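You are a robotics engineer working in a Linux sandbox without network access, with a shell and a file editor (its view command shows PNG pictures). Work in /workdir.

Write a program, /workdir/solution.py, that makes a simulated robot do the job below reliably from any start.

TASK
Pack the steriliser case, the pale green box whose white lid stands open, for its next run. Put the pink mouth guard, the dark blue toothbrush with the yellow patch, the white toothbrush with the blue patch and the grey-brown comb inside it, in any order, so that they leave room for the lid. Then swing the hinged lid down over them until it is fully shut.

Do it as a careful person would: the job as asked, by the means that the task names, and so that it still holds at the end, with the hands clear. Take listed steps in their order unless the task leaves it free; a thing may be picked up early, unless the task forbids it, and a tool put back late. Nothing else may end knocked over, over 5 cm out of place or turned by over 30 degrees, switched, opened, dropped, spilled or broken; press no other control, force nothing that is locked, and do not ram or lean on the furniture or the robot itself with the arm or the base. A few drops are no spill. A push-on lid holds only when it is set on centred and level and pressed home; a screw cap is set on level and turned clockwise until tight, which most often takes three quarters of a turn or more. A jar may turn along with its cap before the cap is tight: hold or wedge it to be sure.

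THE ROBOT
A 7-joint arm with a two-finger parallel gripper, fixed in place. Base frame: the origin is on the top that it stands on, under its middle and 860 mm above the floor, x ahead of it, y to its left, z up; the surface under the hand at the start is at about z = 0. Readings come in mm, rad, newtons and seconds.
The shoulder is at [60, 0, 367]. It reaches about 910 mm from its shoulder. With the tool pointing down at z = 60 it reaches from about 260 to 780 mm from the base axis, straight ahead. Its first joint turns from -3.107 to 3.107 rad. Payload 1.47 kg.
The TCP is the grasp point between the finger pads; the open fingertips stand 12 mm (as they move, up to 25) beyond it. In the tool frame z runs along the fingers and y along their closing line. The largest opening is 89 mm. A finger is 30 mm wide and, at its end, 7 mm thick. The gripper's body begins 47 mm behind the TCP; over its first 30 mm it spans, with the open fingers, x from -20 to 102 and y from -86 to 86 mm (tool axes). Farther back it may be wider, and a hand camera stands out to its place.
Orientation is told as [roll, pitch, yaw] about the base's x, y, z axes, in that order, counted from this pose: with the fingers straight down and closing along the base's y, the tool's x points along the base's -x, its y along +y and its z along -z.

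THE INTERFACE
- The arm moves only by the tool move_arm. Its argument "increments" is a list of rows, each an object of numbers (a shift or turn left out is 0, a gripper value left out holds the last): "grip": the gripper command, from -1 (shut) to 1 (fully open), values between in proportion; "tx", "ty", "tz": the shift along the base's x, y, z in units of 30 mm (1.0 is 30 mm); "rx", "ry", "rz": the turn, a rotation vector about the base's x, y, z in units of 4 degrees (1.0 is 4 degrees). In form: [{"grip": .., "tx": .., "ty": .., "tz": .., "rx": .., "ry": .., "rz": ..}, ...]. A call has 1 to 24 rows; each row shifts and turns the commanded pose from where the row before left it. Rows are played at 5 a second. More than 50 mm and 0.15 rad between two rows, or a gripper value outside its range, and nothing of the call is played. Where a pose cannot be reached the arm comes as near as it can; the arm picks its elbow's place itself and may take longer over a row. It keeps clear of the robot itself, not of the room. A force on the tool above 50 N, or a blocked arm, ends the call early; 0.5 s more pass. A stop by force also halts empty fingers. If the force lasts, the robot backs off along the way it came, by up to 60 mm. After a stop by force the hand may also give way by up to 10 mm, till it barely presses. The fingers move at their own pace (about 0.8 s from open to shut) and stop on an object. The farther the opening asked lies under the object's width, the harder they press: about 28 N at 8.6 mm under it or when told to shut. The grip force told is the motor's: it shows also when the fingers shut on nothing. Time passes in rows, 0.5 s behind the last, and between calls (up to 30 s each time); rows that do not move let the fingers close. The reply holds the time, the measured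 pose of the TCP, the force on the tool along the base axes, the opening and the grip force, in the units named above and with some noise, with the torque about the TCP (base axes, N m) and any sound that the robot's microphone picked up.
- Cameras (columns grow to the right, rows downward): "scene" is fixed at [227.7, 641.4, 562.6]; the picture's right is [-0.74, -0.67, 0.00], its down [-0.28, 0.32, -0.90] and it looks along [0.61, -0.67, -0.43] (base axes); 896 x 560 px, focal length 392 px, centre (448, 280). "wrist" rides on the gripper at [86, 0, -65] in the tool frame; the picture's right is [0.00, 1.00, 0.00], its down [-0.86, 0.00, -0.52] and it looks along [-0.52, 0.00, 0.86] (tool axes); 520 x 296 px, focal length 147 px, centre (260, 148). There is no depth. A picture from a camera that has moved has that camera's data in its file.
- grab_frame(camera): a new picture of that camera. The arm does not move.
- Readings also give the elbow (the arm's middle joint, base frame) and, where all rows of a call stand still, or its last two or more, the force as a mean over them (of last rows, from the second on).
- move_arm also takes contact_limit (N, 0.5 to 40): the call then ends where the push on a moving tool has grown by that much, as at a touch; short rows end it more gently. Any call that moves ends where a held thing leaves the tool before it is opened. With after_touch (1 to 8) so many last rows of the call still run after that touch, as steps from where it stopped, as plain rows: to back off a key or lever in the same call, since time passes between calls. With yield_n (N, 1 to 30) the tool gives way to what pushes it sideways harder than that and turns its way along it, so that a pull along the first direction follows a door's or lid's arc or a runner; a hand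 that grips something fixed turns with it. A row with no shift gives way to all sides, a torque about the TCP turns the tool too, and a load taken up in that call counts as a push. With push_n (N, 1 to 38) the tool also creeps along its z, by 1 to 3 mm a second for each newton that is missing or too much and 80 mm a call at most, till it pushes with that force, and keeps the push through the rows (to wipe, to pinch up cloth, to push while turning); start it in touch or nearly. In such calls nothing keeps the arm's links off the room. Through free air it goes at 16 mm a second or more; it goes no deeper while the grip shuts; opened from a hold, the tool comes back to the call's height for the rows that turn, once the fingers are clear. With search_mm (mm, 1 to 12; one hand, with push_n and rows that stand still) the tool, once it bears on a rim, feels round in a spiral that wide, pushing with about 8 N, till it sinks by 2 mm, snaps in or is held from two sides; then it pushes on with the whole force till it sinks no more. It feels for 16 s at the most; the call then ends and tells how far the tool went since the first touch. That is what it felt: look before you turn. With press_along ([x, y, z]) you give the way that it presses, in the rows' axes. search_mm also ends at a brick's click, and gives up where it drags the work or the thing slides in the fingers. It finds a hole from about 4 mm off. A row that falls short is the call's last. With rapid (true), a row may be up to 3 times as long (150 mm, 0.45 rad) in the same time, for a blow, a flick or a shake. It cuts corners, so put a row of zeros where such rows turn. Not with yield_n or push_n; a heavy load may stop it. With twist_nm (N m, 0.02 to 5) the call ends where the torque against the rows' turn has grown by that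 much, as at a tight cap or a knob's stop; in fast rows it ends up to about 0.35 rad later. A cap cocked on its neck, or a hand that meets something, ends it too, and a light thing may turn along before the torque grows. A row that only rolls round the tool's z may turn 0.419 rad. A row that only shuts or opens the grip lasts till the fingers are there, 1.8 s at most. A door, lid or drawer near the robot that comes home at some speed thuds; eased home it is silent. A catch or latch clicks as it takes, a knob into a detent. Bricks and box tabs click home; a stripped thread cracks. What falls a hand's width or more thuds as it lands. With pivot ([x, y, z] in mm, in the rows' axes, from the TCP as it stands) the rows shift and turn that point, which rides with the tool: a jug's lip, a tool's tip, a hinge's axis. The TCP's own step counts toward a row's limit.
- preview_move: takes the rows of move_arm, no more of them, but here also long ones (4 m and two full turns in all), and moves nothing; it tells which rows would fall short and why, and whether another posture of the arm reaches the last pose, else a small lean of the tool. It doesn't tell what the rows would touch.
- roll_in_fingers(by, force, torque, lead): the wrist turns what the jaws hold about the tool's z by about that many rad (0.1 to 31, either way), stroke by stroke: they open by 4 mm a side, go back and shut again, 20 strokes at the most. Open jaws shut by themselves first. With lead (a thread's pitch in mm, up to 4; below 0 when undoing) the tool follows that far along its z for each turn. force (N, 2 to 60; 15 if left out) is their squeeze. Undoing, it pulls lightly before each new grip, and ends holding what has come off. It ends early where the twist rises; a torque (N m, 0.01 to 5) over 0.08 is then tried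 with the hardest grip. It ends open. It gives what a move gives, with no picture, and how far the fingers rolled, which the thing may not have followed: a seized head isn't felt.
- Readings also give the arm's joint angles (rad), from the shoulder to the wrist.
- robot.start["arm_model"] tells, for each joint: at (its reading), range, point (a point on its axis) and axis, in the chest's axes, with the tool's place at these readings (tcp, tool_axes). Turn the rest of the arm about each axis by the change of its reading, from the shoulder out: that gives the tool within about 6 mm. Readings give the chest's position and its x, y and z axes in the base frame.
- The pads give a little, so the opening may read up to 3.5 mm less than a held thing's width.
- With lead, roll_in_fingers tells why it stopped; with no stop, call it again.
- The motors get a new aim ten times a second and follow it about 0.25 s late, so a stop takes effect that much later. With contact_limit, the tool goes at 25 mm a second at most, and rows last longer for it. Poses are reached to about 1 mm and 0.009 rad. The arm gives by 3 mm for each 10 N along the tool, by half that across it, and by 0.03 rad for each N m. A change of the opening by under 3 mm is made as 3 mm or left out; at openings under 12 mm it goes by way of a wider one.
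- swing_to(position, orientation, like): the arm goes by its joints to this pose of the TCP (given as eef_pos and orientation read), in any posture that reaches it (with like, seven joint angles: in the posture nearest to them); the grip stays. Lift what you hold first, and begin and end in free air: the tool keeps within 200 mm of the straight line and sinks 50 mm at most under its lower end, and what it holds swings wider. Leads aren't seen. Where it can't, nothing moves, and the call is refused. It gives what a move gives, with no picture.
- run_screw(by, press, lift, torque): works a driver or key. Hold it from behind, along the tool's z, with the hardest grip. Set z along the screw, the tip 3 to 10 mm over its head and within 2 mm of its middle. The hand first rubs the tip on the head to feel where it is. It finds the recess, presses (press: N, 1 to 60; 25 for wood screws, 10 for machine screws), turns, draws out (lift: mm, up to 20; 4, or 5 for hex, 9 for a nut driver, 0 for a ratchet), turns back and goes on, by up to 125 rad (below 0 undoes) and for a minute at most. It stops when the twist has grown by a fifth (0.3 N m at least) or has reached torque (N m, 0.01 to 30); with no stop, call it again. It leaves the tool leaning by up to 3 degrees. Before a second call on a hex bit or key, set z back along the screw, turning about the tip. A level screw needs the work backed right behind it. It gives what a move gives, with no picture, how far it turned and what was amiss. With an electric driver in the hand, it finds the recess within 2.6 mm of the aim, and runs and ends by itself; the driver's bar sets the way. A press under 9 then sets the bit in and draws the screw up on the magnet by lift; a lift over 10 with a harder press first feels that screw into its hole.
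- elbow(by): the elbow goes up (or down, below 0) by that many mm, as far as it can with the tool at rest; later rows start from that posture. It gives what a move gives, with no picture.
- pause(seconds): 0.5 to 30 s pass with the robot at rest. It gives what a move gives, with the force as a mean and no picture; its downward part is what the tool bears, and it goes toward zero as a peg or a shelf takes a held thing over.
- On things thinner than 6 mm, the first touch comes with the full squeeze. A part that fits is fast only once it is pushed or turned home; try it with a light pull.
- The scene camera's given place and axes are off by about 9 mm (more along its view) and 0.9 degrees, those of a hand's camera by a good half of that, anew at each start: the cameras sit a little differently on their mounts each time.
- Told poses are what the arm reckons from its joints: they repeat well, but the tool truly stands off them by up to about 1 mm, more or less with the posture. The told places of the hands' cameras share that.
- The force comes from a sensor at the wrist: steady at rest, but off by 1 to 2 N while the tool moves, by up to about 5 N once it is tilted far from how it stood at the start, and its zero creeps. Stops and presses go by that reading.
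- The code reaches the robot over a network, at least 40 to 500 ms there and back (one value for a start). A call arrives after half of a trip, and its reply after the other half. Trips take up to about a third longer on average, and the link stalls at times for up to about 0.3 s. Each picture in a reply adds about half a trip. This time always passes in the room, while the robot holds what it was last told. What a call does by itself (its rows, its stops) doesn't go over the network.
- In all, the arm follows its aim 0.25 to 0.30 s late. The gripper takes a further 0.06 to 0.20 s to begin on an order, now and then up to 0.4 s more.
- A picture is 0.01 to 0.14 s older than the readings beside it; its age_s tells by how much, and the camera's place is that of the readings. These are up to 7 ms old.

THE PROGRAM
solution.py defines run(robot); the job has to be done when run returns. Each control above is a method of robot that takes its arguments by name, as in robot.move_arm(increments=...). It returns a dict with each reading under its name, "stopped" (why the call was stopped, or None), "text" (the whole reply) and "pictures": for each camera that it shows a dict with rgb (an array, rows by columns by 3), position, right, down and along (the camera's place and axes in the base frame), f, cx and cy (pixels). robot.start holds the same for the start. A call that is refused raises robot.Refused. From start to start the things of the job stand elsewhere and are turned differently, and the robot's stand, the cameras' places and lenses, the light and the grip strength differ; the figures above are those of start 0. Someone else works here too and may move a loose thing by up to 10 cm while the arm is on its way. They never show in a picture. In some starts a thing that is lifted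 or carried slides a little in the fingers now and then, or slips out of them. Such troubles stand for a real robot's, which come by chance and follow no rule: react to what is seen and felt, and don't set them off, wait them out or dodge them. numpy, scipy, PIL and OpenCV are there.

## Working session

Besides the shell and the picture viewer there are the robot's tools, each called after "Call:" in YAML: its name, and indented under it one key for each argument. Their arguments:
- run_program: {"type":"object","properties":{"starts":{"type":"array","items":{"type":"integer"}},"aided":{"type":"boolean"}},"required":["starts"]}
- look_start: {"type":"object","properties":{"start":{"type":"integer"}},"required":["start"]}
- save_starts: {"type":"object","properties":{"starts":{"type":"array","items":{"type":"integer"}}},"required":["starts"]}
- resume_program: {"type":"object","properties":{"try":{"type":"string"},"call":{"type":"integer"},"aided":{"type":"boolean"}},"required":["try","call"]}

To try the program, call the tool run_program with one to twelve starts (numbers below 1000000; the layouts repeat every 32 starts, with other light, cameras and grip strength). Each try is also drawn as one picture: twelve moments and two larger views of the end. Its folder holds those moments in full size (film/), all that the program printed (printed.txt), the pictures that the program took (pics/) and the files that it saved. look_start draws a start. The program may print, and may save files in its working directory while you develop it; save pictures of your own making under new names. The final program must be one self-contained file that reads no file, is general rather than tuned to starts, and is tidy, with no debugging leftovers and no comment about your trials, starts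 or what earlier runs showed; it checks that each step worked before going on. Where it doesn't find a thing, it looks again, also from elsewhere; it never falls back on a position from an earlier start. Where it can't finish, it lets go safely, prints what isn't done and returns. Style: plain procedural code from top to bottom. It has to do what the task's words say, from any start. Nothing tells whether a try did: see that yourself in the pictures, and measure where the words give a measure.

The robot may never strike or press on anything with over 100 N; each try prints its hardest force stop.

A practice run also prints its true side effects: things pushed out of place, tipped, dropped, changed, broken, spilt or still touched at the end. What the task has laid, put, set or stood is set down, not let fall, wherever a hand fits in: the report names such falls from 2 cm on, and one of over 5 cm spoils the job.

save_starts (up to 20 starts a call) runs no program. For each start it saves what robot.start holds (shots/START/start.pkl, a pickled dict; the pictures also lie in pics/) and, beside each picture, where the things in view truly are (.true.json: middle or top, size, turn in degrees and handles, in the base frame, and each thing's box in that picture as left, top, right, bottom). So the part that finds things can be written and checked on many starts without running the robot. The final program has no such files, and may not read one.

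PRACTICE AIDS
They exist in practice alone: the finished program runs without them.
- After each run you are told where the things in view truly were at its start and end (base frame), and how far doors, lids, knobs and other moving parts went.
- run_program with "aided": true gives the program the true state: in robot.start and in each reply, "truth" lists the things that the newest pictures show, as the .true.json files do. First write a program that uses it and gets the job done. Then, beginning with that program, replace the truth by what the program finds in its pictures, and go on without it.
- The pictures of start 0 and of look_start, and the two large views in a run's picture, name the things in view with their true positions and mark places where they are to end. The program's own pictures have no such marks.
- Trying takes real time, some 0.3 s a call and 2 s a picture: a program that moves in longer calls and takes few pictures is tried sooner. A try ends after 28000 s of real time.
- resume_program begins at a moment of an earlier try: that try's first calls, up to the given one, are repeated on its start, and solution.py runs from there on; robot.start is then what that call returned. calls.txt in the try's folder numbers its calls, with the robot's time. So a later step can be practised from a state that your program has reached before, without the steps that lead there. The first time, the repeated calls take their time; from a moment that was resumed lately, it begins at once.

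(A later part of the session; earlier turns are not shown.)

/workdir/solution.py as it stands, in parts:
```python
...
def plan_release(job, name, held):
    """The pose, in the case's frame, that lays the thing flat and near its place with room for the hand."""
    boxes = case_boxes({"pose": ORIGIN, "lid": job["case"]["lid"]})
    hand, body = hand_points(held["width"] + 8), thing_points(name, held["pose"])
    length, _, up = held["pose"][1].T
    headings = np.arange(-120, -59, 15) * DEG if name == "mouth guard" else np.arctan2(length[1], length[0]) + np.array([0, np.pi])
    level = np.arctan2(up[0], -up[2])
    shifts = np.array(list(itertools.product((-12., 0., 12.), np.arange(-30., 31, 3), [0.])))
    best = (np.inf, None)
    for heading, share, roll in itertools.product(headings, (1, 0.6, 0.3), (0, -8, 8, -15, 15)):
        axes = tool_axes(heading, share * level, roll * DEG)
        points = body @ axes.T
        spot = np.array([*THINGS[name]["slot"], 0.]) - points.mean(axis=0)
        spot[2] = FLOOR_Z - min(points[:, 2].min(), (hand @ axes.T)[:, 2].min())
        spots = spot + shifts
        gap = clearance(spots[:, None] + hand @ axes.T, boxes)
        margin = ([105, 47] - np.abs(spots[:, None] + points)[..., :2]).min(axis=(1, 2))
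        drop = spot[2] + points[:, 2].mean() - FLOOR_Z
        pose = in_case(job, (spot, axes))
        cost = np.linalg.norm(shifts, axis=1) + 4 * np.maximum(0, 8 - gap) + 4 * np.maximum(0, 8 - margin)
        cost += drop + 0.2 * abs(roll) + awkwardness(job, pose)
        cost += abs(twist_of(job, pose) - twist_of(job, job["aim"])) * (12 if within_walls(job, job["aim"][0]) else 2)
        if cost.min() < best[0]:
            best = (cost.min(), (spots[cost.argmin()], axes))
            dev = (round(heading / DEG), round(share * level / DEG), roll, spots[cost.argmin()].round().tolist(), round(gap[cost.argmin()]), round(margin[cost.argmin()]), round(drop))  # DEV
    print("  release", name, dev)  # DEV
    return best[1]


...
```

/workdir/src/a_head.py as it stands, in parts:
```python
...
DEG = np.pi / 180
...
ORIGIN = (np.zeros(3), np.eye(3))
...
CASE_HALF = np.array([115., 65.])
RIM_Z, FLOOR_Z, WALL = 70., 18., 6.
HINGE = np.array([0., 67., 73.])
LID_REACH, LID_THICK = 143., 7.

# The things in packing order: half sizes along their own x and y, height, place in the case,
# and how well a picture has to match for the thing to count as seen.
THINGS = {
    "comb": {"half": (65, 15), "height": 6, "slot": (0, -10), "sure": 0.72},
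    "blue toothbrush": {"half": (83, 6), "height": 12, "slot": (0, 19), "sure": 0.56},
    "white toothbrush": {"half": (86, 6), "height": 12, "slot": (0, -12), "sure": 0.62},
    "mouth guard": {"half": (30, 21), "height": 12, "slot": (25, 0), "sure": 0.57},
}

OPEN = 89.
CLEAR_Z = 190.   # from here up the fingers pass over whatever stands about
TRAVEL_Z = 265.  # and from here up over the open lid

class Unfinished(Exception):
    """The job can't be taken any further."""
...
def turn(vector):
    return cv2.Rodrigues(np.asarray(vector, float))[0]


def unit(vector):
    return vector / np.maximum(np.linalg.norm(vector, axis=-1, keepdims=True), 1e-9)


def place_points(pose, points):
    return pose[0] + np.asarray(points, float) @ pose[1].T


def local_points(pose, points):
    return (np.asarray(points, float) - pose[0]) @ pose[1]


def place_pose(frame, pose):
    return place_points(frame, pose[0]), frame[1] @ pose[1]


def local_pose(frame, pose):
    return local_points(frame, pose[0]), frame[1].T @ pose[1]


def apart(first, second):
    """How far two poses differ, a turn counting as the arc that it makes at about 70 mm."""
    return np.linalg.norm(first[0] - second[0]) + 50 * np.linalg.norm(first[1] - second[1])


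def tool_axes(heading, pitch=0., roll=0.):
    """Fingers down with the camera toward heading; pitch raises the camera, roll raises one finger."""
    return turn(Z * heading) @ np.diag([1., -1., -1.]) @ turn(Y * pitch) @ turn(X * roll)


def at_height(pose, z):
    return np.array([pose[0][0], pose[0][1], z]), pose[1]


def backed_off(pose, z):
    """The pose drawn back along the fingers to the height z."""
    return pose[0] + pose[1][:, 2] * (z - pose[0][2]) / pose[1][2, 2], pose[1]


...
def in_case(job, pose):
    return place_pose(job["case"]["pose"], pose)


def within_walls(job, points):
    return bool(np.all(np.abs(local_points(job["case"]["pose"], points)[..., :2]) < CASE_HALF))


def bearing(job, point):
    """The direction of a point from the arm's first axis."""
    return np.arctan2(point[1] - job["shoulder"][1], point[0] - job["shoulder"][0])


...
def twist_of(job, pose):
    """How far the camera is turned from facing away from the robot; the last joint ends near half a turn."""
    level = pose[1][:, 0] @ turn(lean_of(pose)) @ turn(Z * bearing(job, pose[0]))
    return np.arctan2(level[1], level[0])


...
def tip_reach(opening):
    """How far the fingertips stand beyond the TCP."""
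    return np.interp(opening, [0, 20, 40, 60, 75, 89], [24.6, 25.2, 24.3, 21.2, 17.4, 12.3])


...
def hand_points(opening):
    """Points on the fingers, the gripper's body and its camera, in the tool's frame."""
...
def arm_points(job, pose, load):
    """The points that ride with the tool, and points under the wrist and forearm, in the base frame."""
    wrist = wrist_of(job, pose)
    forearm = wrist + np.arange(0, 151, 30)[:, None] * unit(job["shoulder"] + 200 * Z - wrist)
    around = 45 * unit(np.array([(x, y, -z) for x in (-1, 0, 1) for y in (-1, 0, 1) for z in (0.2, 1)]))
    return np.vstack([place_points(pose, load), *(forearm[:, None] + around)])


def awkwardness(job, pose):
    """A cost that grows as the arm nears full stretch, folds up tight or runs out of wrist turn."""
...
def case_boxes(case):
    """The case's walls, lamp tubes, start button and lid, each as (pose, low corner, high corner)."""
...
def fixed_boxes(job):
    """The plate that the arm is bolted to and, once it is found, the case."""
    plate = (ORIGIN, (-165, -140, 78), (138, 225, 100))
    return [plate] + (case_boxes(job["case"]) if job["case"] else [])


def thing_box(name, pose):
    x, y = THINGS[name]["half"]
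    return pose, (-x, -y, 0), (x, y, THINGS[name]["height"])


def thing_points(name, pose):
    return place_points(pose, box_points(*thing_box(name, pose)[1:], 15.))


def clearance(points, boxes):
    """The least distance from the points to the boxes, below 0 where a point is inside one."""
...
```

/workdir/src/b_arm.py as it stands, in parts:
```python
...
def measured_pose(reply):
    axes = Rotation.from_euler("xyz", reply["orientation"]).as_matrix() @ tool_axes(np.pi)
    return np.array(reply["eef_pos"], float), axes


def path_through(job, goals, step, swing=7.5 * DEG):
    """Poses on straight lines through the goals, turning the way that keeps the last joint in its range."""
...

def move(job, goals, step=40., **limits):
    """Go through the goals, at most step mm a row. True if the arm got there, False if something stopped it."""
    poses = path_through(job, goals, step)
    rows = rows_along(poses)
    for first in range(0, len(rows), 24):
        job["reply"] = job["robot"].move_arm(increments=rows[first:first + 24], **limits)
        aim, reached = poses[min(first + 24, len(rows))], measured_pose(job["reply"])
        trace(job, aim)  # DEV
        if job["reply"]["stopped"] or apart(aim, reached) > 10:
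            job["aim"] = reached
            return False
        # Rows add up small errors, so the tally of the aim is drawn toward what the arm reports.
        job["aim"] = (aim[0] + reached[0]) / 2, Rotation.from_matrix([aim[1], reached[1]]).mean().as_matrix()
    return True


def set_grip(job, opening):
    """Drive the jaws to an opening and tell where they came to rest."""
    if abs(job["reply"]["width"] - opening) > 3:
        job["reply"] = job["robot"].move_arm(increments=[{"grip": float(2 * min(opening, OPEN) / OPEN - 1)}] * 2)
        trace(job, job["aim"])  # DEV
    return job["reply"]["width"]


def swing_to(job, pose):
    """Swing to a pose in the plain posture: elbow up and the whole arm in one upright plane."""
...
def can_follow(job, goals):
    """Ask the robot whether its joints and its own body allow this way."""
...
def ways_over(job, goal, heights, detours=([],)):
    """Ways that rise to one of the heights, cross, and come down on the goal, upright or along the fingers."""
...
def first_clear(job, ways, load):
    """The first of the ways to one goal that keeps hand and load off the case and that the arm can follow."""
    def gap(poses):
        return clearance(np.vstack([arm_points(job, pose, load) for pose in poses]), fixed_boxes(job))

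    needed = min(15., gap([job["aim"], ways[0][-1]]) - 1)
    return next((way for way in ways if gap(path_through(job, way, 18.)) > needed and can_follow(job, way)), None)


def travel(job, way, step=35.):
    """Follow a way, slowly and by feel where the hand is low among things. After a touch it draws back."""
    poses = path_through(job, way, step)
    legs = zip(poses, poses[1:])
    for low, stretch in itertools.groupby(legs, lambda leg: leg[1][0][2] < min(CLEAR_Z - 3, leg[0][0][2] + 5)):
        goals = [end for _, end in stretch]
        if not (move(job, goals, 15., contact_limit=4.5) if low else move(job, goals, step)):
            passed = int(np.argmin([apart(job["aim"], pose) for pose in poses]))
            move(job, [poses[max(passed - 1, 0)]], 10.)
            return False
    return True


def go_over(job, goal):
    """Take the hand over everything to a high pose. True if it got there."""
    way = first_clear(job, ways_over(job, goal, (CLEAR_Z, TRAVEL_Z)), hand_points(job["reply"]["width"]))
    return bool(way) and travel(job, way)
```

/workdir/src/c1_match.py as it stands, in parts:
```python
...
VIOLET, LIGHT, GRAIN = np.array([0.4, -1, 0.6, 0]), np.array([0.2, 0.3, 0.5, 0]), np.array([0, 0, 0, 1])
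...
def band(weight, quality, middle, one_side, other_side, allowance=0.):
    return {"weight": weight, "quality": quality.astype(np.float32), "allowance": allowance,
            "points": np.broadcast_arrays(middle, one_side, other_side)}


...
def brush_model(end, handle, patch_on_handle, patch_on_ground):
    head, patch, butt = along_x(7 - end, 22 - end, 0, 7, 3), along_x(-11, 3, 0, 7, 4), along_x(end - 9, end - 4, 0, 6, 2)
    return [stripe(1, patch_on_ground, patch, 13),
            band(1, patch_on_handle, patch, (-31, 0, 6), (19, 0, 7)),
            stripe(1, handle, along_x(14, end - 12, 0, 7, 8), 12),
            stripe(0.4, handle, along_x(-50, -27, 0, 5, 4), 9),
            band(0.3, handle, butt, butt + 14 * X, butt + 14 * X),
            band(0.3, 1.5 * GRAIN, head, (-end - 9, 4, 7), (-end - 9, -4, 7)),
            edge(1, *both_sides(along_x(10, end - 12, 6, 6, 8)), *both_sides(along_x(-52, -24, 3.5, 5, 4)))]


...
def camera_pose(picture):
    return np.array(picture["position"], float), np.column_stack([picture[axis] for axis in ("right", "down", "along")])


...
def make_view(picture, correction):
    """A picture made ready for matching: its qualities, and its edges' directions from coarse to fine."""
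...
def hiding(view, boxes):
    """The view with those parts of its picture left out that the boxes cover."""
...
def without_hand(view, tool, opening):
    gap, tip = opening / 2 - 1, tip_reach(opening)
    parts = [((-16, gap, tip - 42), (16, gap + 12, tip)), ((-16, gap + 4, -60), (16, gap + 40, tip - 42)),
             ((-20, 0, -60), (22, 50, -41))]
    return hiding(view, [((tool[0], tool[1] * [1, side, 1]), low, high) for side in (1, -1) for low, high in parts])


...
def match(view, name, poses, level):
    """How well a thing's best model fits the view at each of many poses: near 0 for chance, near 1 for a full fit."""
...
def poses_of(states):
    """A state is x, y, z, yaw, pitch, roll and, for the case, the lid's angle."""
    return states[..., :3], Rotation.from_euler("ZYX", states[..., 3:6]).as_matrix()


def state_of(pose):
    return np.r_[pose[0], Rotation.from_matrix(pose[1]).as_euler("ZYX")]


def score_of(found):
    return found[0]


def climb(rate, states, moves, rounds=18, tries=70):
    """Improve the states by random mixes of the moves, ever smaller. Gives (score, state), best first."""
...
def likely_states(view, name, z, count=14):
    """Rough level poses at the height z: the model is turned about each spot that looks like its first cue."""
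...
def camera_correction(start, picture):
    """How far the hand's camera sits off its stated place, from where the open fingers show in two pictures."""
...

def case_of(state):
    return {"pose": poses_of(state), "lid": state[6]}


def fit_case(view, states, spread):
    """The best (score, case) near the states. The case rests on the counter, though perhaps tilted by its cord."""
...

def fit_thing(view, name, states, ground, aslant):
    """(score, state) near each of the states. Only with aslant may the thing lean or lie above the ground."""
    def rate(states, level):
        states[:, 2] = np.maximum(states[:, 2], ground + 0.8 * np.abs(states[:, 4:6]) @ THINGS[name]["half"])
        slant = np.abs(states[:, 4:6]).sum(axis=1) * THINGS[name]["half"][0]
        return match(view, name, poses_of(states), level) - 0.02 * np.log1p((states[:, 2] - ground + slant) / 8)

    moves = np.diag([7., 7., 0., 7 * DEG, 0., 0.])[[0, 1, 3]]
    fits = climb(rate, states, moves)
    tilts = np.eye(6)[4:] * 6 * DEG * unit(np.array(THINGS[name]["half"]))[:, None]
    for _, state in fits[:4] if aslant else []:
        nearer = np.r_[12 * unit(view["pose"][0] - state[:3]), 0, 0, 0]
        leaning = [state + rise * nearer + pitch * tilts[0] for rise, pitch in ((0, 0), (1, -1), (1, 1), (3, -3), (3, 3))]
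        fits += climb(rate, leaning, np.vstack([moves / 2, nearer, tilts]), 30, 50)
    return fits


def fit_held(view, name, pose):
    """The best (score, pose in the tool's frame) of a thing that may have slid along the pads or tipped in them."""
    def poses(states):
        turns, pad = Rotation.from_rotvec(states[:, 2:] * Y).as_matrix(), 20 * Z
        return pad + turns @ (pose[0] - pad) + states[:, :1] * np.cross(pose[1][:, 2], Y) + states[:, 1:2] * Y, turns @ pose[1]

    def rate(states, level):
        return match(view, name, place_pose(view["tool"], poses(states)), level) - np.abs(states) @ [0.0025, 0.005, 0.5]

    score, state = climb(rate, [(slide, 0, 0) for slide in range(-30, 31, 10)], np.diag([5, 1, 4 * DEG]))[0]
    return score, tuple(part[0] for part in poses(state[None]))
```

View /workdir/v/m.jpg

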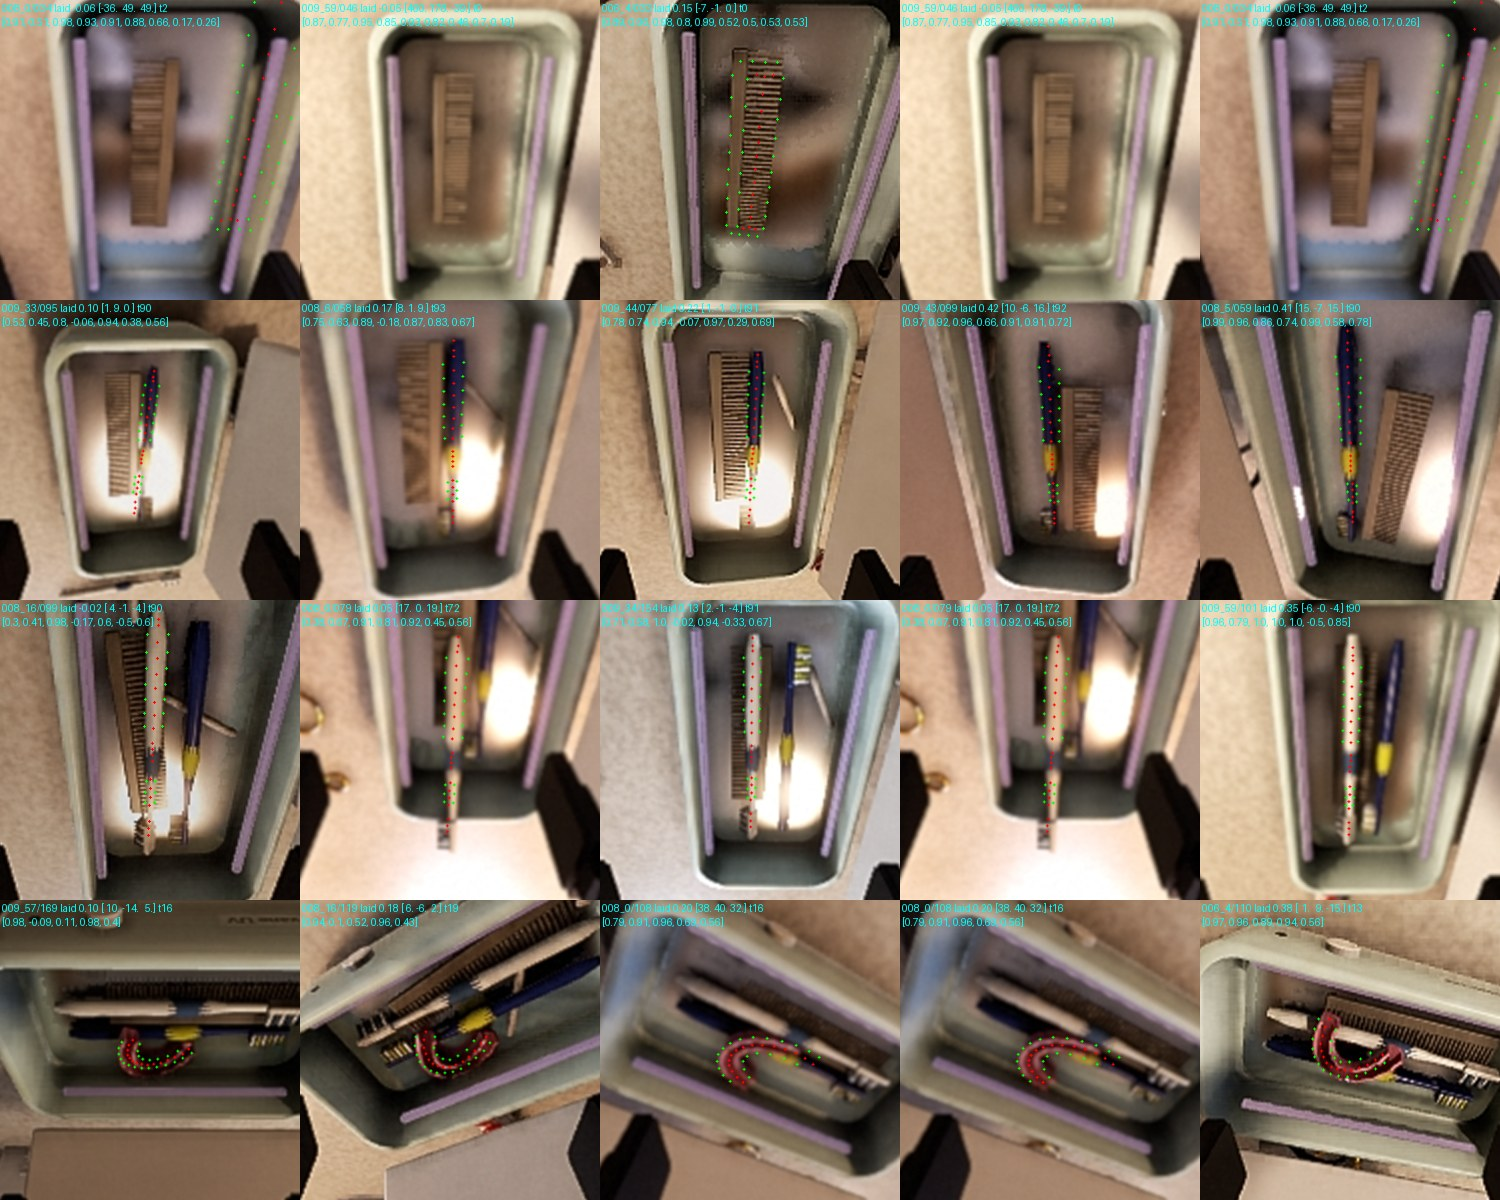

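```bash
cd /workdir && mkdir -p old/src2 && cp src/*.py old/src2/ && python - <<'E'
s=open('src/c1_match.py').read()
s=s.replace("band(0.3, 1.5 * GRAIN, head, (-end - 9, 4, 7), (-end - 9, -4, 7)),","band(0.12, 1.2 * GRAIN, head, (-end - 6, 4, 7), (-end - 6, -4, 7), allowance=0.5),")
s=s.replace('''def score_of(found):
    return found[0]


''','')
old=s[s.index("def case_of"):]
tail=old[old.index("def fit_thing"):].rstrip()+"\n\n\n"
new='''def fit_case(view, states, moves):
    """The best (score, case) near the states. The case rests on the counter, though perhaps tilted by its cord."""
    def rate(states, level):
        states[:, 2] = np.abs(states[:, 4:6]) @ (CASE_HALF - 10)
        origins, axes = poses_of(states)
        lids = origins + axes @ HINGE, axes @ Rotation.from_rotvec(-states[:, 6:] * X).as_matrix()
        return (0.75 * match(view, "case", (origins, axes), level) + 0.25 * match(view, "lid", lids, level)
                - 0.002 * states[:, 2])

    best = [state for _, state in climb(rate, states, moves, 12, 50)[:3]]
    score, state = climb(lambda states, _: rate(states, 2), best, moves / 2, 30)[0]
    return score, {"state": state, "pose": poses_of(state), "lid": state[6]}


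def search_case(view, known):
    """The best (score, case) anywhere in the view, with the hinge tried on either side."""
    rough = [np.r_[state, 101 * DEG] for state in likely_states(view, "case", 0., 6)] + [case["state"] for case in known]
    states = [state + flip * np.eye(7)[3] for state in rough for flip in (0, np.pi)]
    return fit_case(view, states, np.diag([9., 9., 0., 5 * DEG, 1.5 * DEG, 1 * DEG, 5 * DEG]))


'''
s=s.replace(old,new+tail); open('src/c1_match.py','w').write(s)

s=open('src/a_head.py').read()
s=s.replace('''def place_points(pose, points):''','''def score_of(found):
    return found[0]


def place_points(pose, points):''')
s=s.rstrip()+'''


def in_sight(job, tool, points):
    """Whether the hand's camera has a free line to all the points when the tool stands at that pose."""
    camera = place_points(tool, job["mount"][0])
    return clearance(np.vstack(np.linspace(points, camera, 40)[2:]), fixed_boxes(job)) > 2


'''
open('src/a_head.py','w').write(s)

s=open('src/b_arm.py').read()
s=s.replace('''        trace(job, aim)  # DEV
        if job["reply"]["stopped"] or apart(aim, reached) > 10:
            job["aim"] = reached
''','''        trace(job, aim)  # DEV
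        if not follow_load(job, reached) or job["reply"]["stopped"] or apart(aim, reached) > 10:
            job["aim"] = reached
''')
s=s.replace('''def move(job, goals''','''def follow_load(job, reached):
    """Keep track of where a held thing is. False if it has just slipped out."""
    held, stopped = job["held"], job["reply"]["stopped"] or ""
    if not held:
        return True
    gripped = job["reply"]["width"] > 0.55 * held["width"]
    if gripped or stopped:
        job["seen"][held["name"]] = place_pose(reached, held["pose"])
    if not gripped or "left the tool" in stopped:
        print(f"The {held['name']} slipped out of the fingers.")
        job["held"] = None
    return bool(job["held"])


def move(job, goals''')
s=s.replace('''def set_grip(job''','''def creep(job, goal):
    """Creep toward the goal. True if the tool met something on the way, twice at the same place."""
    touch = None
    for _ in range(8):
        if move(job, [goal], 0.7, contact_limit=0.9):
            return False
        if "as was asked" not in (job["reply"]["stopped"] or "") or touch and apart(touch, job["aim"]) < 1.5:
            break
        touch = job["aim"]
    return True


def set_grip(job''')
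old=s[s.index("    needed = min(15."):s.index("def travel")]
new='''    wanted = min(15., gap([job["aim"], ways[0][-1]]) - 1)
    tight = []
    for way in ways:
        room = gap(path_through(job, way, 18.))
        if room > wanted and can_follow(job, way):
            return way
        if min(3., wanted - 3) < room <= wanted:
            tight.append((room, way))
    return next((way for _, way in sorted(tight, key=score_of, reverse=True) if can_follow(job, way)), None)


'''
s=s.replace(old,new); open('src/b_arm.py','w').write(s)
E
cat > src/c2_see.py <<'E'
# ---------------------------------------------------------------- looking for things

def look(job):
    """A new view from the hand's camera. The first ones with open jaws also tell where the camera truly sits."""
    picture = job["robot"].grab_frame(camera="wrist")["pictures"]["wrist"]
    if job["camera"][0] < 0.72 and job["reply"]["width"] > OPEN - 2:
        job["camera"] = max(job["camera"], camera_correction(job["robot"].start, picture), key=score_of)
        print("  camera", np.round(job["camera"][0], 2), job["camera"][1].round(1))  # DEV
    tool = place_pose(camera_pose(picture), local_pose(job["mount"], ORIGIN))
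    return dict(without_hand(make_view(picture, job["camera"][1]), tool, job["reply"]["width"]), tool=tool)


def sight(job, view, name):
    """The likeliest (margin, pose) of a thing in the view; with a margin above 0 it counts as seen.

    A thing lies flat on the counter until it has been handled. After that it may lie aslant, in the case
    or on top of something, most likely near where it last was.
    """
    known, handled = job["seen"].get(name), name in job["handled"]
    shown = hiding(view, fixed_boxes(job))
    counter = hiding(shown, [(job["case"]["pose"], (*-CASE_HALF, 0), (*CASE_HALF, RIM_Z))])
    floor = place_points(job["case"]["pose"], FLOOR_Z * Z)[2]
    grounds = [(0., counter), (floor, dict(view, free=shown["free"] - counter["free"])), (RIM_Z, view)]
    sights = []
    for ground, part in grounds if handled else grounds[:1]:
        states = list(likely_states(part, name, ground))
        for aside, flip in itertools.product((-20, 0, 20), (0, np.pi)) if known else []:
            guess = place_pose(known, (aside * Y, turn(Z * flip)))
            states.append(state_of(at_height(guess, ground)) * [1, 1, 1, 1, 0, 0])
        for score, state in fit_thing(part, name, states, ground, handled):
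            inside = within_walls(job, state[:3])
            score += 0.08 * inside if ground == floor * inside else -0.05
            if handled:
                score += 0.11 * np.exp(-np.sum((state[:2] - known[0][:2]) ** 2) / 130 ** 2)
            sights.append((score - THINGS[name]["sure"], poses_of(state)))
    return max(sights, key=score_of)


def note_thing(job, view, name):
    """Note where the view shows the thing, if it does. Gives the likeliest (margin, pose) either way."""
    margin, pose = sight(job, view, name)
    report(job, name, margin, pose)  # DEV
    if margin > 0:
        job["seen"][name], job["margin"][name] = pose, margin
    return margin, pose


def note_others(job, view):
    """Note the things still untouched that the view shows about as clearly as any view before."""
    for name in set(THINGS) - job["handled"]:
        margin, pose = sight(job, view, name)
        if margin > max(0., job["margin"].get(name, 0.) - 0.05):
            if name not in job["seen"] or apart(pose, job["seen"][name]) > 25: report(job, name, margin, pose)  # DEV
            job["seen"][name], job["margin"][name] = pose, margin


def lookout(job, angle, radius, pitch):
    return job["shoulder"] * [1, 1, 0] + turn(Z * angle) @ [radius, 0, 290], tool_axes(angle, pitch * DEG)


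def lookouts(job):
    """High poses from which the whole counter shows: a middle ring first, then an inner and an outer one."""
    here = bearing(job, job["aim"][0]) / DEG
    rings = [(440, 24, (-66, -22, 22, 66)), (280, 5, (-88, -44, 0, 44, 88)), (540, 5, (-80, -40, 0, 40, 80))]
    return [lookout(job, angle * DEG, radius, pitch)
            for radius, pitch, angles in rings for angle in sorted(angles, key=lambda angle: abs(angle - here))]


def close_looks(job, point):
    """Poses that look down on a point from different sides, the best first."""
    def cost(pose):
        cramped = clearance(arm_points(job, pose, hand_points(OPEN)), fixed_boxes(job)) < 20
        return awkwardness(job, pose) + 300 * cramped + 60 * (not in_sight(job, pose, spot)) + apart(pose, (spot, pose[1])) / 5

    spot = np.array([*point[:2], FLOOR_Z])
    sides = [[backed_off((spot, tool_axes(bearing(job, spot) + twist * DEG, pitch * DEG)), z)
              for pitch in (0, -15, 15, -30) for z in (CLEAR_Z, TRAVEL_Z)] for twist in (0, -60, 60, -120, 120)]
    return sorted((min(side, key=cost) for side in sides), key=cost)


def find(job, name):
    """Look from above where the thing last was, then from the lookouts, and closely at whatever resembles it."""
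    job["stage"] = "lost " + name  # DEV
    queue = (close_looks(job, job["seen"][name][0])[:3] if name in job["seen"] else []) + lookouts(job)
    hunches = []
    while queue:
        if not go_over(job, queue.pop(0)):
            continue
        set_grip(job, OPEN)
        view = look(job)
        note_others(job, view)
        margin, (spot, _) = note_thing(job, view, name)
        if margin > 0:
            return True
        if margin > -0.09 and len(hunches) < 5 and all(np.linalg.norm(spot - hunch) > 70 for hunch in hunches):
            hunches.append(spot)
            queue.insert(0, close_looks(job, spot)[0])
    return False


def measure_case(job):
    """Measure the open case from straight above. Gives that view, or None if the case doesn't show there."""
    job["stage"] = "case"  # DEV
    for along in (0., 40., -40.):
        above = [in_case(job, ([along, -10., TRAVEL_Z], tool_axes(heading))) for heading in (0, np.pi)]
        if go_over(job, min(above, key=lambda pose: awkwardness(job, pose) + apart(pose, job["aim"]) / 30)):
            if not job["held"]:
                set_grip(job, OPEN)
            view = look(job)
            score, case = search_case(view, [job["case"]])
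            report_case(job, score, case)  # DEV
            if score > 0.48:
                shift, job["case"] = np.linalg.norm(case["pose"][0] - job["case"]["pose"][0]), case
                if shift < 40:
                    return view
    return None


def find_case(job):
    """Look round for the case and measure it. Gives the views that were taken, the one from above last."""
    view = job["case"] and measure_case(job)
    views, queue = [], [at_height(job["aim"], 290.)] + lookouts(job)
    while not view:
        if not queue:
            raise Unfinished("the open case doesn't show from anywhere")
        job["stage"] = "survey"  # DEV
        if go_over(job, queue.pop(0)):
            views.append(look(job))
            score, case = search_case(views[-1], [])
            report_case(job, score, case)  # DEV
            if score > 0.42:
                job["case"] = case
                view = measure_case(job)
    return views + [view]


def case_has_moved(job, view):
    score, case = fit_case(view, [job["case"]["state"]] * 3, np.diag([7., 7., 0., 3 * DEG, 0., 0., 0.]))
    print("  case check", round(score, 2), round(apart(case["pose"], job["case"]["pose"]), 1))  # DEV
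    return score < 0.22 or apart(case["pose"], job["case"]["pose"]) > 10


E
cat > src/d_task.py <<'E'
# ---------------------------------------------------------------- picking a thing up

def grip_options(name, spare):
    """Ways to hold a thing, in its frame: (point, heading of the tool, width held, room to open, cost)."""
    options = []
    if name == "mouth guard":
        # Its outline is half an ellipse: one jaw takes the end of a leg, the other the far side of the arch.
        half, depth = THINGS[name]["half"][0], 2 * THINGS[name]["half"][1]
        for angle in np.arange(-60, 61, 15) * DEG:
            line = np.array([np.cos(angle), np.sin(angle)]) * (1 if angle >= 0 else -1)
            arch = line * [half ** 2, depth ** 2] / np.linalg.norm(line * [half, depth])
            end = np.array([-half * np.sign(line[0]), 0])
            width = (arch - end) @ line
            cost = np.interp(abs(angle) / DEG, [0, 30, 45, 60], [3, 0, 8, 30])
            options.append(((arch + end) / 2 - [0, depth / 2], angle + np.pi / 2, width, width + spare, cost))
        return options
    width = 2 * THINGS[name]["half"][1]
    balance, shifts = (0, (0, -20, 20, -40, 40)) if name == "comb" else (12, (0, -20, 15, 30, 45))
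    for shift, skew in itertools.product(shifts, np.array([0, -15, 15, -30, 30]) * DEG):
        room = width / np.cos(skew) + 30 * np.tan(abs(skew)) + spare
        options.append((np.array([balance + shift, 0.]), skew, width, room, 0.25 * abs(shift) + 0.6 * abs(skew) / DEG))
    return options


def grasp_choices(job, name):
    """Poses of the tool that hold the thing with the fingertips just off what it lies on, cheapest first."""
    pose = job["seen"][name]
    inside = within_walls(job, pose[0])
    yaw = np.arctan2(pose[1][1, 0], pose[1][0, 0])
    rolls = (0, -6, 6, -12, 12) if "toothbrush" in name or inside else (0, -3, 3)
    choices = []
    for point, heading, width, room, cost in grip_options(name, 11 if inside else 18):
        hand, under = hand_points(room), place_points(pose, [*point, 0])
        # Round a thing that lies on top of others the fingers reach deeper than its underside.
        depth = np.clip(local_points(job["case"]["pose"], under)[2] - FLOOR_Z if inside else under[2], -4, 10)
        for flip, pitch, roll in itertools.product((0, np.pi), range(-32, 33, 8), rolls):
            axes = tool_axes(yaw + heading + flip, pitch * DEG, roll * DEG)
            lift = 1 - depth + 15 * abs(axes[2, 0]) + (room / 2 + 7) * abs(axes[2, 1])
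            to_low_corner = axes[:, 0] * [1, 1, 0] * np.clip(28 * axes[2, 0], -10, 10)
            grasp = (under + lift * Z + to_low_corner - tip_reach(width) * axes[:, 2], axes)
            total = cost + max(0.3 * pitch, -0.5 * pitch) * max(1., width / 30) + abs(roll) * width / 20
            total += awkwardness(job, grasp) + 30 * times_failed(job, grasp) - 6 * is_over(job, grasp, 15)
            choices.append({"pose": grasp, "width": width, "room": room, "depth": depth, "hand": hand, "cost": total})
            choices[-1]["dev"] = (point.round().tolist(), round(heading / DEG), round(flip), pitch, roll)  # DEV
    return sorted(choices, key=lambda choice: choice["cost"])


def times_failed(job, pose):
    return sum(apart(failed, pose) < 25 for failed in job["failed"])


def is_over(job, pose, tolerance):
    return min(apart(job["aim"], sink(pose, job["aim"][0][2])) for sink in (backed_off, at_height)) < tolerance


def just_above(pose):
    return backed_off(pose, pose[0][2] + 30)


def plan_grasp(job, name):
    """The best grasp that leaves room for the hand, with a clear way to just above it."""
    loose = [thing_box(other, pose) for other, pose in job["seen"].items() if other != name]
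    clear = []
    for choice in grasp_choices(job, name):
        points = arm_points(job, choice["pose"], choice["hand"])
        gap = clearance(points, fixed_boxes(job))
        if gap > 1:
            choice["cost"] += 2.5 * max(0., 12 - gap) + 3 * max(0., 5 - clearance(points, loose))
            choice["cost"] += 20 * (not in_sight(job, just_above(choice["pose"]), job["seen"][name][0]))
            choice["dev"] += (round(gap),)  # DEV
            clear.append(choice)
        if len(clear) == 200:
            break
    for choice in sorted(clear, key=lambda choice: choice["cost"])[:40]:
        near = just_above(choice["pose"])
        ways = ([[near]] if is_over(job, near, 35) else []) + ways_over(job, near, (CLEAR_Z, TRAVEL_Z))
        choice["way"] = first_clear(job, ways, choice["hand"])
        if choice["way"]:
            print("  grasp", name, choice["dev"], round(choice["cost"], 1), "twist", round(twist_of(job, choice["pose"]) / DEG))  # DEV
            return choice
    print("  no grasp", name, len(clear))  # DEV
    return None


def approach(job, name):
    """Bring the open jaws just above the thing, looking from on high and again from there. Gives the grasp."""
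    for looks in range(8):
        grasp = plan_grasp(job, name)
        if grasp is None:
            return None
        way = grasp["way"]
        close = len(way) == 1 or apart(way[-2], job["aim"]) < 20
        job["stage"] = ("near " if close else "hover ") + name  # DEV
        set_grip(job, grasp["room"])
        if looks and apart(way[-1], job["aim"]) < 5 + 2 * looks:
            return grasp
        if not travel(job, way if close else way[:-1]):
            job["failed"].append(grasp["pose"])
        view = look(job)
        hidden = not in_sight(job, view["tool"], thing_points(name, job["seen"][name]))
        if note_thing(job, view, name)[0] <= 0 and not hidden:
            job["failed"].append(grasp["pose"])
            return None
        if not close:
            note_others(job, view)
    return None


def squared_up(name, pose):
    """A thing's pose in the tool's frame once the jaws have shut: they turn a straight thing in line with them."""
    if name == "mouth guard":
        return pose
    up, side = unit(pose[1][:, 2] * [1, 0, 1]), Y * np.sign(pose[1][1, 1])
    axes = np.column_stack([np.cross(side, up), side, up])
    return PAD - axes @ (local_points(pose, PAD) * [1, 0, 1]), axes


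def pick_up(job, name, grasp):
    """Go down round the thing, grip it and lift it a little. True if it is then in the hand."""
    job["stage"] = "grasp " + name  # DEV
    pose, z = grasp["pose"], grasp["pose"][0][2]
    if name in job["handled"]:
        touched = not move(job, [backed_off(pose, z + 24)], 3., contact_limit=3.5) or creep(job, pose)
        allowed = grasp["depth"] + 10
    else:
        touched = not move(job, [backed_off(pose, z + 20), pose], 3., contact_limit=4.5)
        allowed = 6
    if job["aim"][0][2] - z < allowed:
        if touched:
            # The fingertips move forward as the jaws shut.
            spare = 1.5 + max(0., tip_reach(grasp["width"]) - tip_reach(grasp["room"]))
            move(job, [backed_off(job["aim"], job["aim"][0][2] + spare)])
        job["handled"].add(name)
        job["laid"].discard(name)
        if abs(set_grip(job, max(0., grasp["width"] - 22)) - grasp["width"]) < 8:
            in_hand = squared_up(name, local_pose(job["aim"], job["seen"][name]))
            job["held"] = {"name": name, "pose": in_hand, "width": set_grip(job, 0.), "from": job["aim"], "lowest": 0.}
            move(job, [backed_off(pose, z + 40)], 8., contact_limit=10)
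            if job["held"]:
                return True
    job["failed"].append(pose)
    set_grip(job, grasp["room"])
    move(job, [backed_off(job["aim"], z + 40)], 15.)
    return False


def let_go(job):
    held, job["held"] = job["held"], None
    set_grip(job, held["width"] + 9)


def put_back(job):
    """Set the held thing down where it was taken from, or else on whatever is below it."""
    goal = job["held"]["from"]
    job["stage"] = "back"  # DEV
    if not carry(job, just_above(goal)):
        goal = at_height(job["aim"], goal[0][2])
    if job["held"]:
        move(job, [goal], 2., contact_limit=3)
    if job["held"]:
        let_go(job)
    move(job, [just_above(job["aim"])], 15.)


# ---------------------------------------------------------------- laying it in the case

def plan_release(job):
    """The pose, in the case's frame, that lays the held thing flat and near its place with room for the hand."""
    held, name = job["held"], job["held"]["name"]
    boxes = case_boxes({"pose": ORIGIN, "lid": job["case"]["lid"]})
    hand, body = hand_points(held["width"] + 8), thing_points(name, held["pose"])
    length, _, up = held["pose"][1].T
    headings = np.arange(-120, -59, 15) * DEG if name == "mouth guard" else (0., np.pi)
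    level = np.arctan2(up[0], -up[2])
    shifts = np.array(list(itertools.product((-12., 0., 12.), np.arange(-30., 31, 3), [0.])))
    best = (np.inf, None)
    for heading, share, roll in itertools.product(headings, (1, 0.6, 0.3), (0, -8, 8, -15, 15)):
        axes = tool_axes(heading, share * level, roll * DEG)
        points = body @ axes.T
        spot = np.array([*THINGS[name]["slot"], 0.]) - points.mean(axis=0)
        spot[2] = FLOOR_Z - min(points[:, 2].min(), (hand @ axes.T)[:, 2].min())
        spots = spot + shifts
        gap = clearance(spots[:, None] + hand @ axes.T, boxes)
        margin = ([105, 47] - np.abs(spots[:, None] + points)[..., :2]).min(axis=(1, 2))
        drop = spot[2] + points[:, 2].mean() - FLOOR_Z
        pose = in_case(job, (spot, axes))
        cost = np.linalg.norm(shifts, axis=1) + 4 * np.maximum(0, 8 - gap) + 4 * np.maximum(0, 8 - margin)
        cost += drop + 0.2 * abs(roll) + awkwardness(job, pose)
        cost += abs(twist_of(job, pose) - twist_of(job, job["aim"])) * (12 if within_walls(job, job["aim"][0]) else 2)
        for blocked in held["blocked"]:
            cost += 5 * np.maximum(0, 9 - np.linalg.norm((spots - blocked)[:, :2], axis=1))
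        if cost.min() < best[0]:
            best = (cost.min(), (spots[cost.argmin()], axes))
            dev = (round(heading / DEG), round(share * level / DEG), roll, spots[cost.argmin()].round().tolist(), round(gap[cost.argmin()]), round(margin[cost.argmin()]), round(drop))  # DEV
    print("  release", name, dev)  # DEV
    return best[1]


def over_release(job, release):
    """The pose over the case, clear of the rim and away from the lid, from which a thing is lowered."""
    return in_case(job, ([release[0][0], -25., release[0][2] + 85], release[1]))


def carry(job, goal):
    """Take the held thing to a pose, as low as there is room, or higher after a touch. True if it got there."""
    held = job["held"]
    ends = [(place_points(job["case"]["pose"], [x, -45, 0]), goal[1]) for x in (-225, 225)]
    detour = [min(ends, key=lambda end: apart(end, job["aim"]))]
    ways = ways_over(job, goal, (max(held["lowest"], 125.), CLEAR_Z, TRAVEL_Z + 10, TRAVEL_Z + 35), ([], detour))
    way = first_clear(job, ways, np.vstack([hand_points(held["width"]), thing_points(held["name"], held["pose"])]))
    print("  way", way and [pose[0].round().tolist() for pose in way])  # DEV
    if way and travel(job, way, 25.):
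        return True
    held["lowest"] = CLEAR_Z
    return False


def lower(job, release):
    """Lower the held thing till it touches. True if it is still held and rests at a height that makes sense."""
    job["stage"] = "lower " + job["held"]["name"]  # DEV
    z = release[0][2]
    pile = min(22, sum(THINGS[name]["height"] for name in job["laid"]))
    if move(job, [in_case(job, at_height(release, z + rise)) for rise in (70, pile + 12)], 5., contact_limit=3.5):
        creep(job, in_case(job, at_height(release, z - 9)))
    height = local_points(job["case"]["pose"], job["reply"]["eef_pos"])[2] - z
    print("  height", round(height, 1))  # DEV
    return bool(job["held"]) and height < pile + 15


def lay_in(job):
    """Carry the held thing over the case, see how it sits, lower it and let go. True if it was laid."""
    held = job["held"]
    held["blocked"], measured = [], False
    for _ in range(8):
        job["stage"] = "carry " + held["name"]  # DEV
        if not (job["held"] and carry(job, over_release(job, plan_release(job)))):
            continue
        view = look(job)
        held["pose"] = fit_held(view, held["name"], held["pose"])
        report(job, held["name"], 0, place_pose(view["tool"], held["pose"]))  # DEV
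        if not measured and (held["blocked"] or case_has_moved(job, view)):
            measured = bool(find_case(job))
        release = plan_release(job)
        if apart(over_release(job, release), job["aim"]) > 40:
            continue
        laid = lower(job, release)
        if laid:
            let_go(job)
            job["laid"].add(held["name"])
        move(job, [in_case(job, at_height(release, release[0][2] + 70)), over_release(job, release)], 15.)
        if laid:
            return True
        held["blocked"].append(release[0])
    if job["held"]:
        put_back(job)
    return False


def lies_inside(job, name):
    """Whether the thing, as last seen, is in the case and below the lid."""
    if name not in job["seen"]:
        return False
    heights = local_points(job["case"]["pose"], thing_points(name, job["seen"][name]))[:, 2]
    return within_walls(job, job["seen"][name][0]) and heights.max() < HINGE[2]


def pack(job, name):
    """Bring one thing into the case. After a miss or a slip it is looked for, taken again and set down properly."""
    for attempt in range(6):
        if (attempt or name not in job["seen"]) and not find(job, name):
            break
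        if name in job["laid"] and lies_inside(job, name):
            return True
        grasp = approach(job, name)
        if grasp and pick_up(job, name, grasp) and lay_in(job):
            view = find_case(job)[-1]
            job["stage"] = "laid " + name  # DEV
            note_thing(job, view, name)
            if lies_inside(job, name):
                return True
        print("  RETRY", name)  # DEV
    return lies_inside(job, name)


# ---------------------------------------------------------------- shutting the lid

def jaws_round_lid(angle, heading):
    """The pose, in the case's frame, in which the lid's free edge leans on the inside of the front finger."""
    lean = max(0., 30 * DEG - angle)
    free_edge = HINGE + turn(-X * angle) @ [0, -LID_REACH, 0]
    return free_edge + turn(X * lean) @ [0, 25., tip_reach(50.) - 14], turn(X * lean) @ tool_axes(heading)


def lid_height(job, heading):
    """Feel with the shut fingers how high the top of the lid lies near its free edge; None if it isn't there."""
    def feeler(height):
        return in_case(job, ([0, -40., height + tip_reach(0.)], tool_axes(heading)))

    set_grip(job, 0.)
    if not travel(job, [at_height(feeler(95.), job["aim"][0][2]), feeler(95.)]) or not creep(job, feeler(RIM_Z)):
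        return None
    if local_points(job["case"]["pose"], job["aim"][0])[2] - tip_reach(0.) > SHUT_Z:
        move(job, [feeler(RIM_Z)], 1., contact_limit=5)
    return local_points(job["case"]["pose"], job["aim"][0])[2] - tip_reach(0.)


def shut_lid(job):
    """Take the lid's free edge loosely between the jaws and lead it down along its arc. True if it is then shut."""
    find_case(job)
    job["stage"] = "lid"  # DEV
    first = job["case"]["lid"] - 8 * DEG
    angles = np.interp(np.arange(72), [0, 16, 36, 71], [first, 45 * DEG, 7 * DEG, -1 * DEG])
    arcs = {heading: [in_case(job, jaws_round_lid(angle, heading)) for angle in angles] for heading in (0., np.pi)}
    heading = min(arcs, key=lambda heading: sum(awkwardness(job, pose) for pose in arcs[heading]))
    arc = arcs[heading]
    set_grip(job, 50.)
    if not go_over(job, at_height(arc[0], TRAVEL_Z)) or not move(job, arc[:1], 4., contact_limit=4):
        move(job, [at_height(job["aim"], TRAVEL_Z)], 15.)
        return False
    move(job, arc, contact_limit=8)
    position, axes = local_pose(job["case"]["pose"], job["aim"])
    move(job, [in_case(job, (position + [0, -14, 3], axes))], 3., contact_limit=8)
    move(job, [in_case(job, (position + [0, -25, 42], axes))], 15.)
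    height = lid_height(job, heading)
    print("  lid top", height)  # DEV
    move(job, [at_height(job["aim"], TRAVEL_Z)], 25.)
    return height is not None and height < SHUT_Z


# ---------------------------------------------------------------- the job

def run(robot):
    start = robot.start
    robot = spy(robot)  # DEV
    job = {
        "robot": robot, "reply": start, "aim": measured_pose(start),
        "shoulder": np.add(start["chest position"], start["arm_model"]["point"][1]),
        "mount": local_pose(measured_pose(start), camera_pose(start["pictures"]["wrist"])),
        "camera": (0., np.zeros(3)),  # how well the fingers matched, and how far the camera sits off its mount
        "case": None, "held": None,
        "seen": {}, "margin": {},  # each thing's last known pose, and how clearly it showed
        "handled": set(), "laid": set(),
        "failed": [],  # grasps that came to nothing
    }
    robot.job = job  # DEV
    missing, shut = list(THINGS), False
    try:
        ahead = bearing(job, job["aim"][0])
        any(swing_to(job, lookout(job, share * ahead, 440, pitch)) for share in (1, 0.8) for pitch in (10, 0))
        for view in find_case(job):
            note_others(job, view)
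        for name in 2 * list(THINGS):
            if name in missing and pack(job, name):
                missing.remove(name)
        shut = not missing and any(shut_lid(job) for _ in range(3))
    except (Unfinished, robot.Refused) as reason:
        print("Stopped:", reason)
        if job["held"]:
            put_back(job)
    go_over(job, at_height(job["aim"], TRAVEL_Z))
    set_grip(job, OPEN)
    for name in missing:
        print(f"Not done: the {name} is not in the case.")
    print("The case is packed and its lid is shut." if shut else "Not done: the lid is not shut.")
E
python - <<'E'
s=open('src/a_head.py').read()
s=s.replace('''LID_REACH, LID_THICK = 143., 7.
''','''LID_REACH, LID_THICK = 143., 7.
SHUT_Z = 85.  # the top of the shut lid lies below this
''').replace('''OPEN = 89.
''','''OPEN = 89.
PAD = 20 * Z     # where the fingers hold a thing, in the tool's frame
''')
open('src/a_head.py','w').write(s)
s=open('src/c1_match.py').read()
old=s[s.index("def fit_held"):]
new='''def fit_held(view, name, pose):
    """The pose, in the tool's frame, of a held thing that may have slid along the pads or tipped between them."""
    def poses(states):
        turns = Rotation.from_rotvec(states[..., 2:] * Y).as_matrix()
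        return PAD + turns @ (pose[0] - PAD) + states[..., :2] @ [np.cross(pose[1][:, 2], Y), Y], turns @ pose[1]

    def rate(states, level):
        return match(view, name, place_pose(view["tool"], poses(states)), level) - np.abs(states) @ [0.0025, 0.005, 0.5]

    return poses(climb(rate, [(slide, 0, 0) for slide in range(-30, 31, 10)], np.diag([5, 1, 4 * DEG]))[0][1])


'''
s=s.replace(old,new); open('src/c1_match.py','w').write(s)
s=open('src/d_task.py').read()
s=s.replace('''    length, _, up = held["pose"][1].T
''','''    up = held["pose"][1][:, 2]
''')
open('src/d_task.py','w').write(s)
E
cat > src/dev.py <<'E'
import builtins as _b
def print(*a):
    with open("log.txt", "a") as f: _b.print(*a, file=f)
    if a and str(a[0])[:1] != " ": _b.print(*a)
import pickle as _pk
_LOG = []; _T = {}
class spy:
    def __init__(s, robot): s.robot = robot; s.job = None
    def __getattr__(s, k): return getattr(s.robot, k)
    def grab_frame(s, camera):
        reply = s.robot.grab_frame(camera=camera); r = s.job["reply"]
        _LOG.append({"camera": camera, "truth": reply.get("truth"), "eef_pos": r["eef_pos"], "orientation": r["orientation"], "width": r["width"], "clock": r["clock"], "stage": s.job.get("stage"),
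                     "job": _pk.loads(_pk.dumps({k: v for k, v in s.job.items() if k not in ("robot", "reply")}))})
        _T.clear()
        for t in reply.get("truth") or []:
            _T[("white toothbrush" if t["size"][2] > 170 else "blue toothbrush") if t["name"] == "toothbrush" else t["name"]] = t
        _pk.dump(_LOG, open("looks.pkl", "wb"))
        return reply
def report(job, name, margin, pose):
    c = place_points(pose, THINGS[name]["height"] / 2 * Z); st = state_of(pose)
    err = "err %s t%d" % (((c - _T[name]["centre"]) @ pose[1]).round().astype(int).tolist(), _T[name]["tilt"]) if name in _T else ""
    print("  see#%d %s: %s %.2f %s %s %s" % (len(_LOG) - 1, job.get("stage").split()[0], name, margin, c.round().astype(int).tolist(), (st[3:] / DEG).round().astype(int).tolist(), err))
def report_case(job, score, case):
    st = case["state"]; err = ""
    if "UV steriliser" in _T and "UV steriliser lid" in _T:
        err = "err %s %.1f" % (((place_points(case["pose"], 35 * Z) - _T["UV steriliser"]["centre"]) @ case["pose"][1]).round().astype(int).tolist(), st[6] / DEG - _T["UV steriliser lid"]["now"])
    print("  see#%d %s: case %.2f %s %s %s" % (len(_LOG) - 1, job.get("stage"), score, st[:3].round().astype(int).tolist(), (st[3:] / DEG).round(1).tolist(), err))
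def trace(job, aim):
    r = job["reply"]
    extra = [l for l in r["text"].split("\n") if l.startswith("heard")]
    print("   t%.0f %s p%s e%.1f w%.1f F%s q%s %s %s" % (r["clock"], job.get("stage"), np.round(r["eef_pos"]).astype(int).tolist(), np.linalg.norm(aim[0] - r["eef_pos"]), r["width"], r["contact_force"], np.round(r["joint angles"], 1).tolist(), extra or "", ("TOUCH" if "as much as was asked" in r["stopped"] else "STOP " + r["stopped"][:160]) if r["stopped"] else ""))
E
cat > mk.sh <<'E'
# mk.sh [final | extra dev file]
cd /workdir/src
if [ "$1" = final ]; then cat a_head.py b_arm.py c1_match.py c2_see.py d_task.py | grep -v '# DEV$' > ../solution.py
else cat a_head.py dev.py b_arm.py c1_match.py c2_see.py d_task.py $1 > ../solution.py; fi
E
sh mk.sh; python -c "import solution"; sed -n 1,200p refcal.py | head -30; cat lib.py | head -50
```

```text
from tl import *
from scipy.optimize import least_squares
from scipy.spatial.transform import Rotation as Rot
import os
def fix(p,c):
    A=np.array([p['right'],p['down'],p['along']]).T
    B=A@Rot.from_rotvec(c[3:]).as_matrix()
    return dict(p,position=p['position']+A@c[:3],right=B[:,0],down=B[:,1],along=B[:,2])
def refcal(d):
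    if os.path.exists('v/cal_'+os.path.basename(d)+'.npy'): return np.load('v/cal_'+os.path.basename(d)+'.npy')
    P=[loadpic(l['file']) for l in looks(d) if l['camera']=='wrist']+[loadpic(d+'/pics/000_wrist.png')]
    sift=cv2.SIFT_create(contrastThreshold=.02,enable_precise_upscale=True)
    K=[sift.detectAndCompute(cv2.cvtColor(p['rgb'],cv2.COLOR_RGB2GRAY),None) for p in P]
    M=[]
    for i in range(len(P)):
        for j in range(i):
            if np.linalg.norm(P[i]['position']-P[j]['position'])<60: continue
            for a,b in cv2.BFMatcher().knnMatch(K[i][1],K[j][1],k=2):
                u,v=np.array(K[i][0][a.queryIdx].pt),np.array(K[j][0][a.trainIdx].pt)
                if a.distance<.72*b.distance and np.linalg.norm(u-v)>3: M.append((i,j,*u,*v))
    M=np.array(M);I=M[:,0].astype(int);J=M[:,1].astype(int)
    n=lambda u:np.c_[(u[:,0]+.5-260)/147.3,(u[:,1]+.5-148)/147.3,np.ones(len(u))]
    a,b=n(M[:,2:4]),n(M[:,4:6])
    def res(c):
        Q=[fix(p,c) for p in P];A=np.array([[q['right'],q['down'],q['along']] for q in Q]);T=np.array([q['position'] for q in Q])
        ra=np.einsum('ni,nij->nj',a,A[I]);rb=np.einsum('ni,nij->nj',b,A[J]);t=T[J]-T[I]
        la=np.einsum('nij,nj->ni',A[I],np.cross(t,rb));lb=np.einsum('nij,nj->ni',A[J],np.cross(t,ra))
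        return 147.3*(la*a).sum(1)/np.sqrt((la[:,:2]**2).sum(1)+(lb[:,:2]**2).sum(1))
    c=np.zeros(6)
    for s in (4,1.5,.5): c=least_squares(res,c,loss='cauchy',f_scale=s,x_scale=[1,1,1,.003,.003,.003]).x
import json,pickle,numpy as np,cv2
from PIL import Image,ImageDraw
def load(s): return pickle.load(open(f'/workdir/shots/{s}/start.pkl','rb'))
def truth(s):
    T={}
    for c in ('scene','wrist'):
        for t in json.load(open(f'/workdir/shots/{s}/pics/000_{c}.true.json'))['things']:
            n=t['name']
            if n=='toothbrush': n+=str(int(t['size'][2]))
            T.setdefault(n,t)
    return T
def loadpic(f):
    d=json.load(open(f[:-4]+'.json'))
    for k in ('position','right','down','along'): d[k]=np.array(d[k])
    d['rgb']=np.array(Image.open(f).convert('RGB'))
    return d
def proj(p,P):
    d=np.asarray(P,float)-p['position']
    z=d@p['along']
    return np.stack([p['cx']+p['f']*(d@p['right'])/z,p['cy']+p['f']*(d@p['down'])/z],-1)
def ray(p,u,v):
    return p['along']+p['right']*(u-p['cx'])/p['f']+p['down']*(v-p['cy'])/p['f']
def onplane(p,u,v,z):
    r=ray(p,u,v); return p['position']+r*(z-p['position'][2])/r[2]
def patch(p,o,ex,ey,nx,ny,step):
    a=(np.arange(nx)-(nx-1)/2)*step;b=(np.arange(ny)-(ny-1)/2)*step
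    P=np.array(o)+a[None,:,None]*np.array(ex)+b[:,None,None]*np.array(ey)
    uv=(proj(p,P)-0.5).astype(np.float32)
    return cv2.remap(p['rgb'],uv[...,0],uv[...,1],cv2.INTER_CUBIC)
def grid(ims,cols,out,labels=None):
    h=max(i.shape[0] for i in ims);w=max(i.shape[1] for i in ims)
    rows=(len(ims)+cols-1)//cols
    M=Image.new('RGB',(cols*w,rows*h))
    for i,im in enumerate(ims):
        im=Image.fromarray(im).convert('RGB')
        if labels: ImageDraw.Draw(im).text((2,2),str(labels[i]),fill=(0,255,255))
        M.paste(im,(i%cols*w,i//cols*h))
    M.save(out,quality=88)
```

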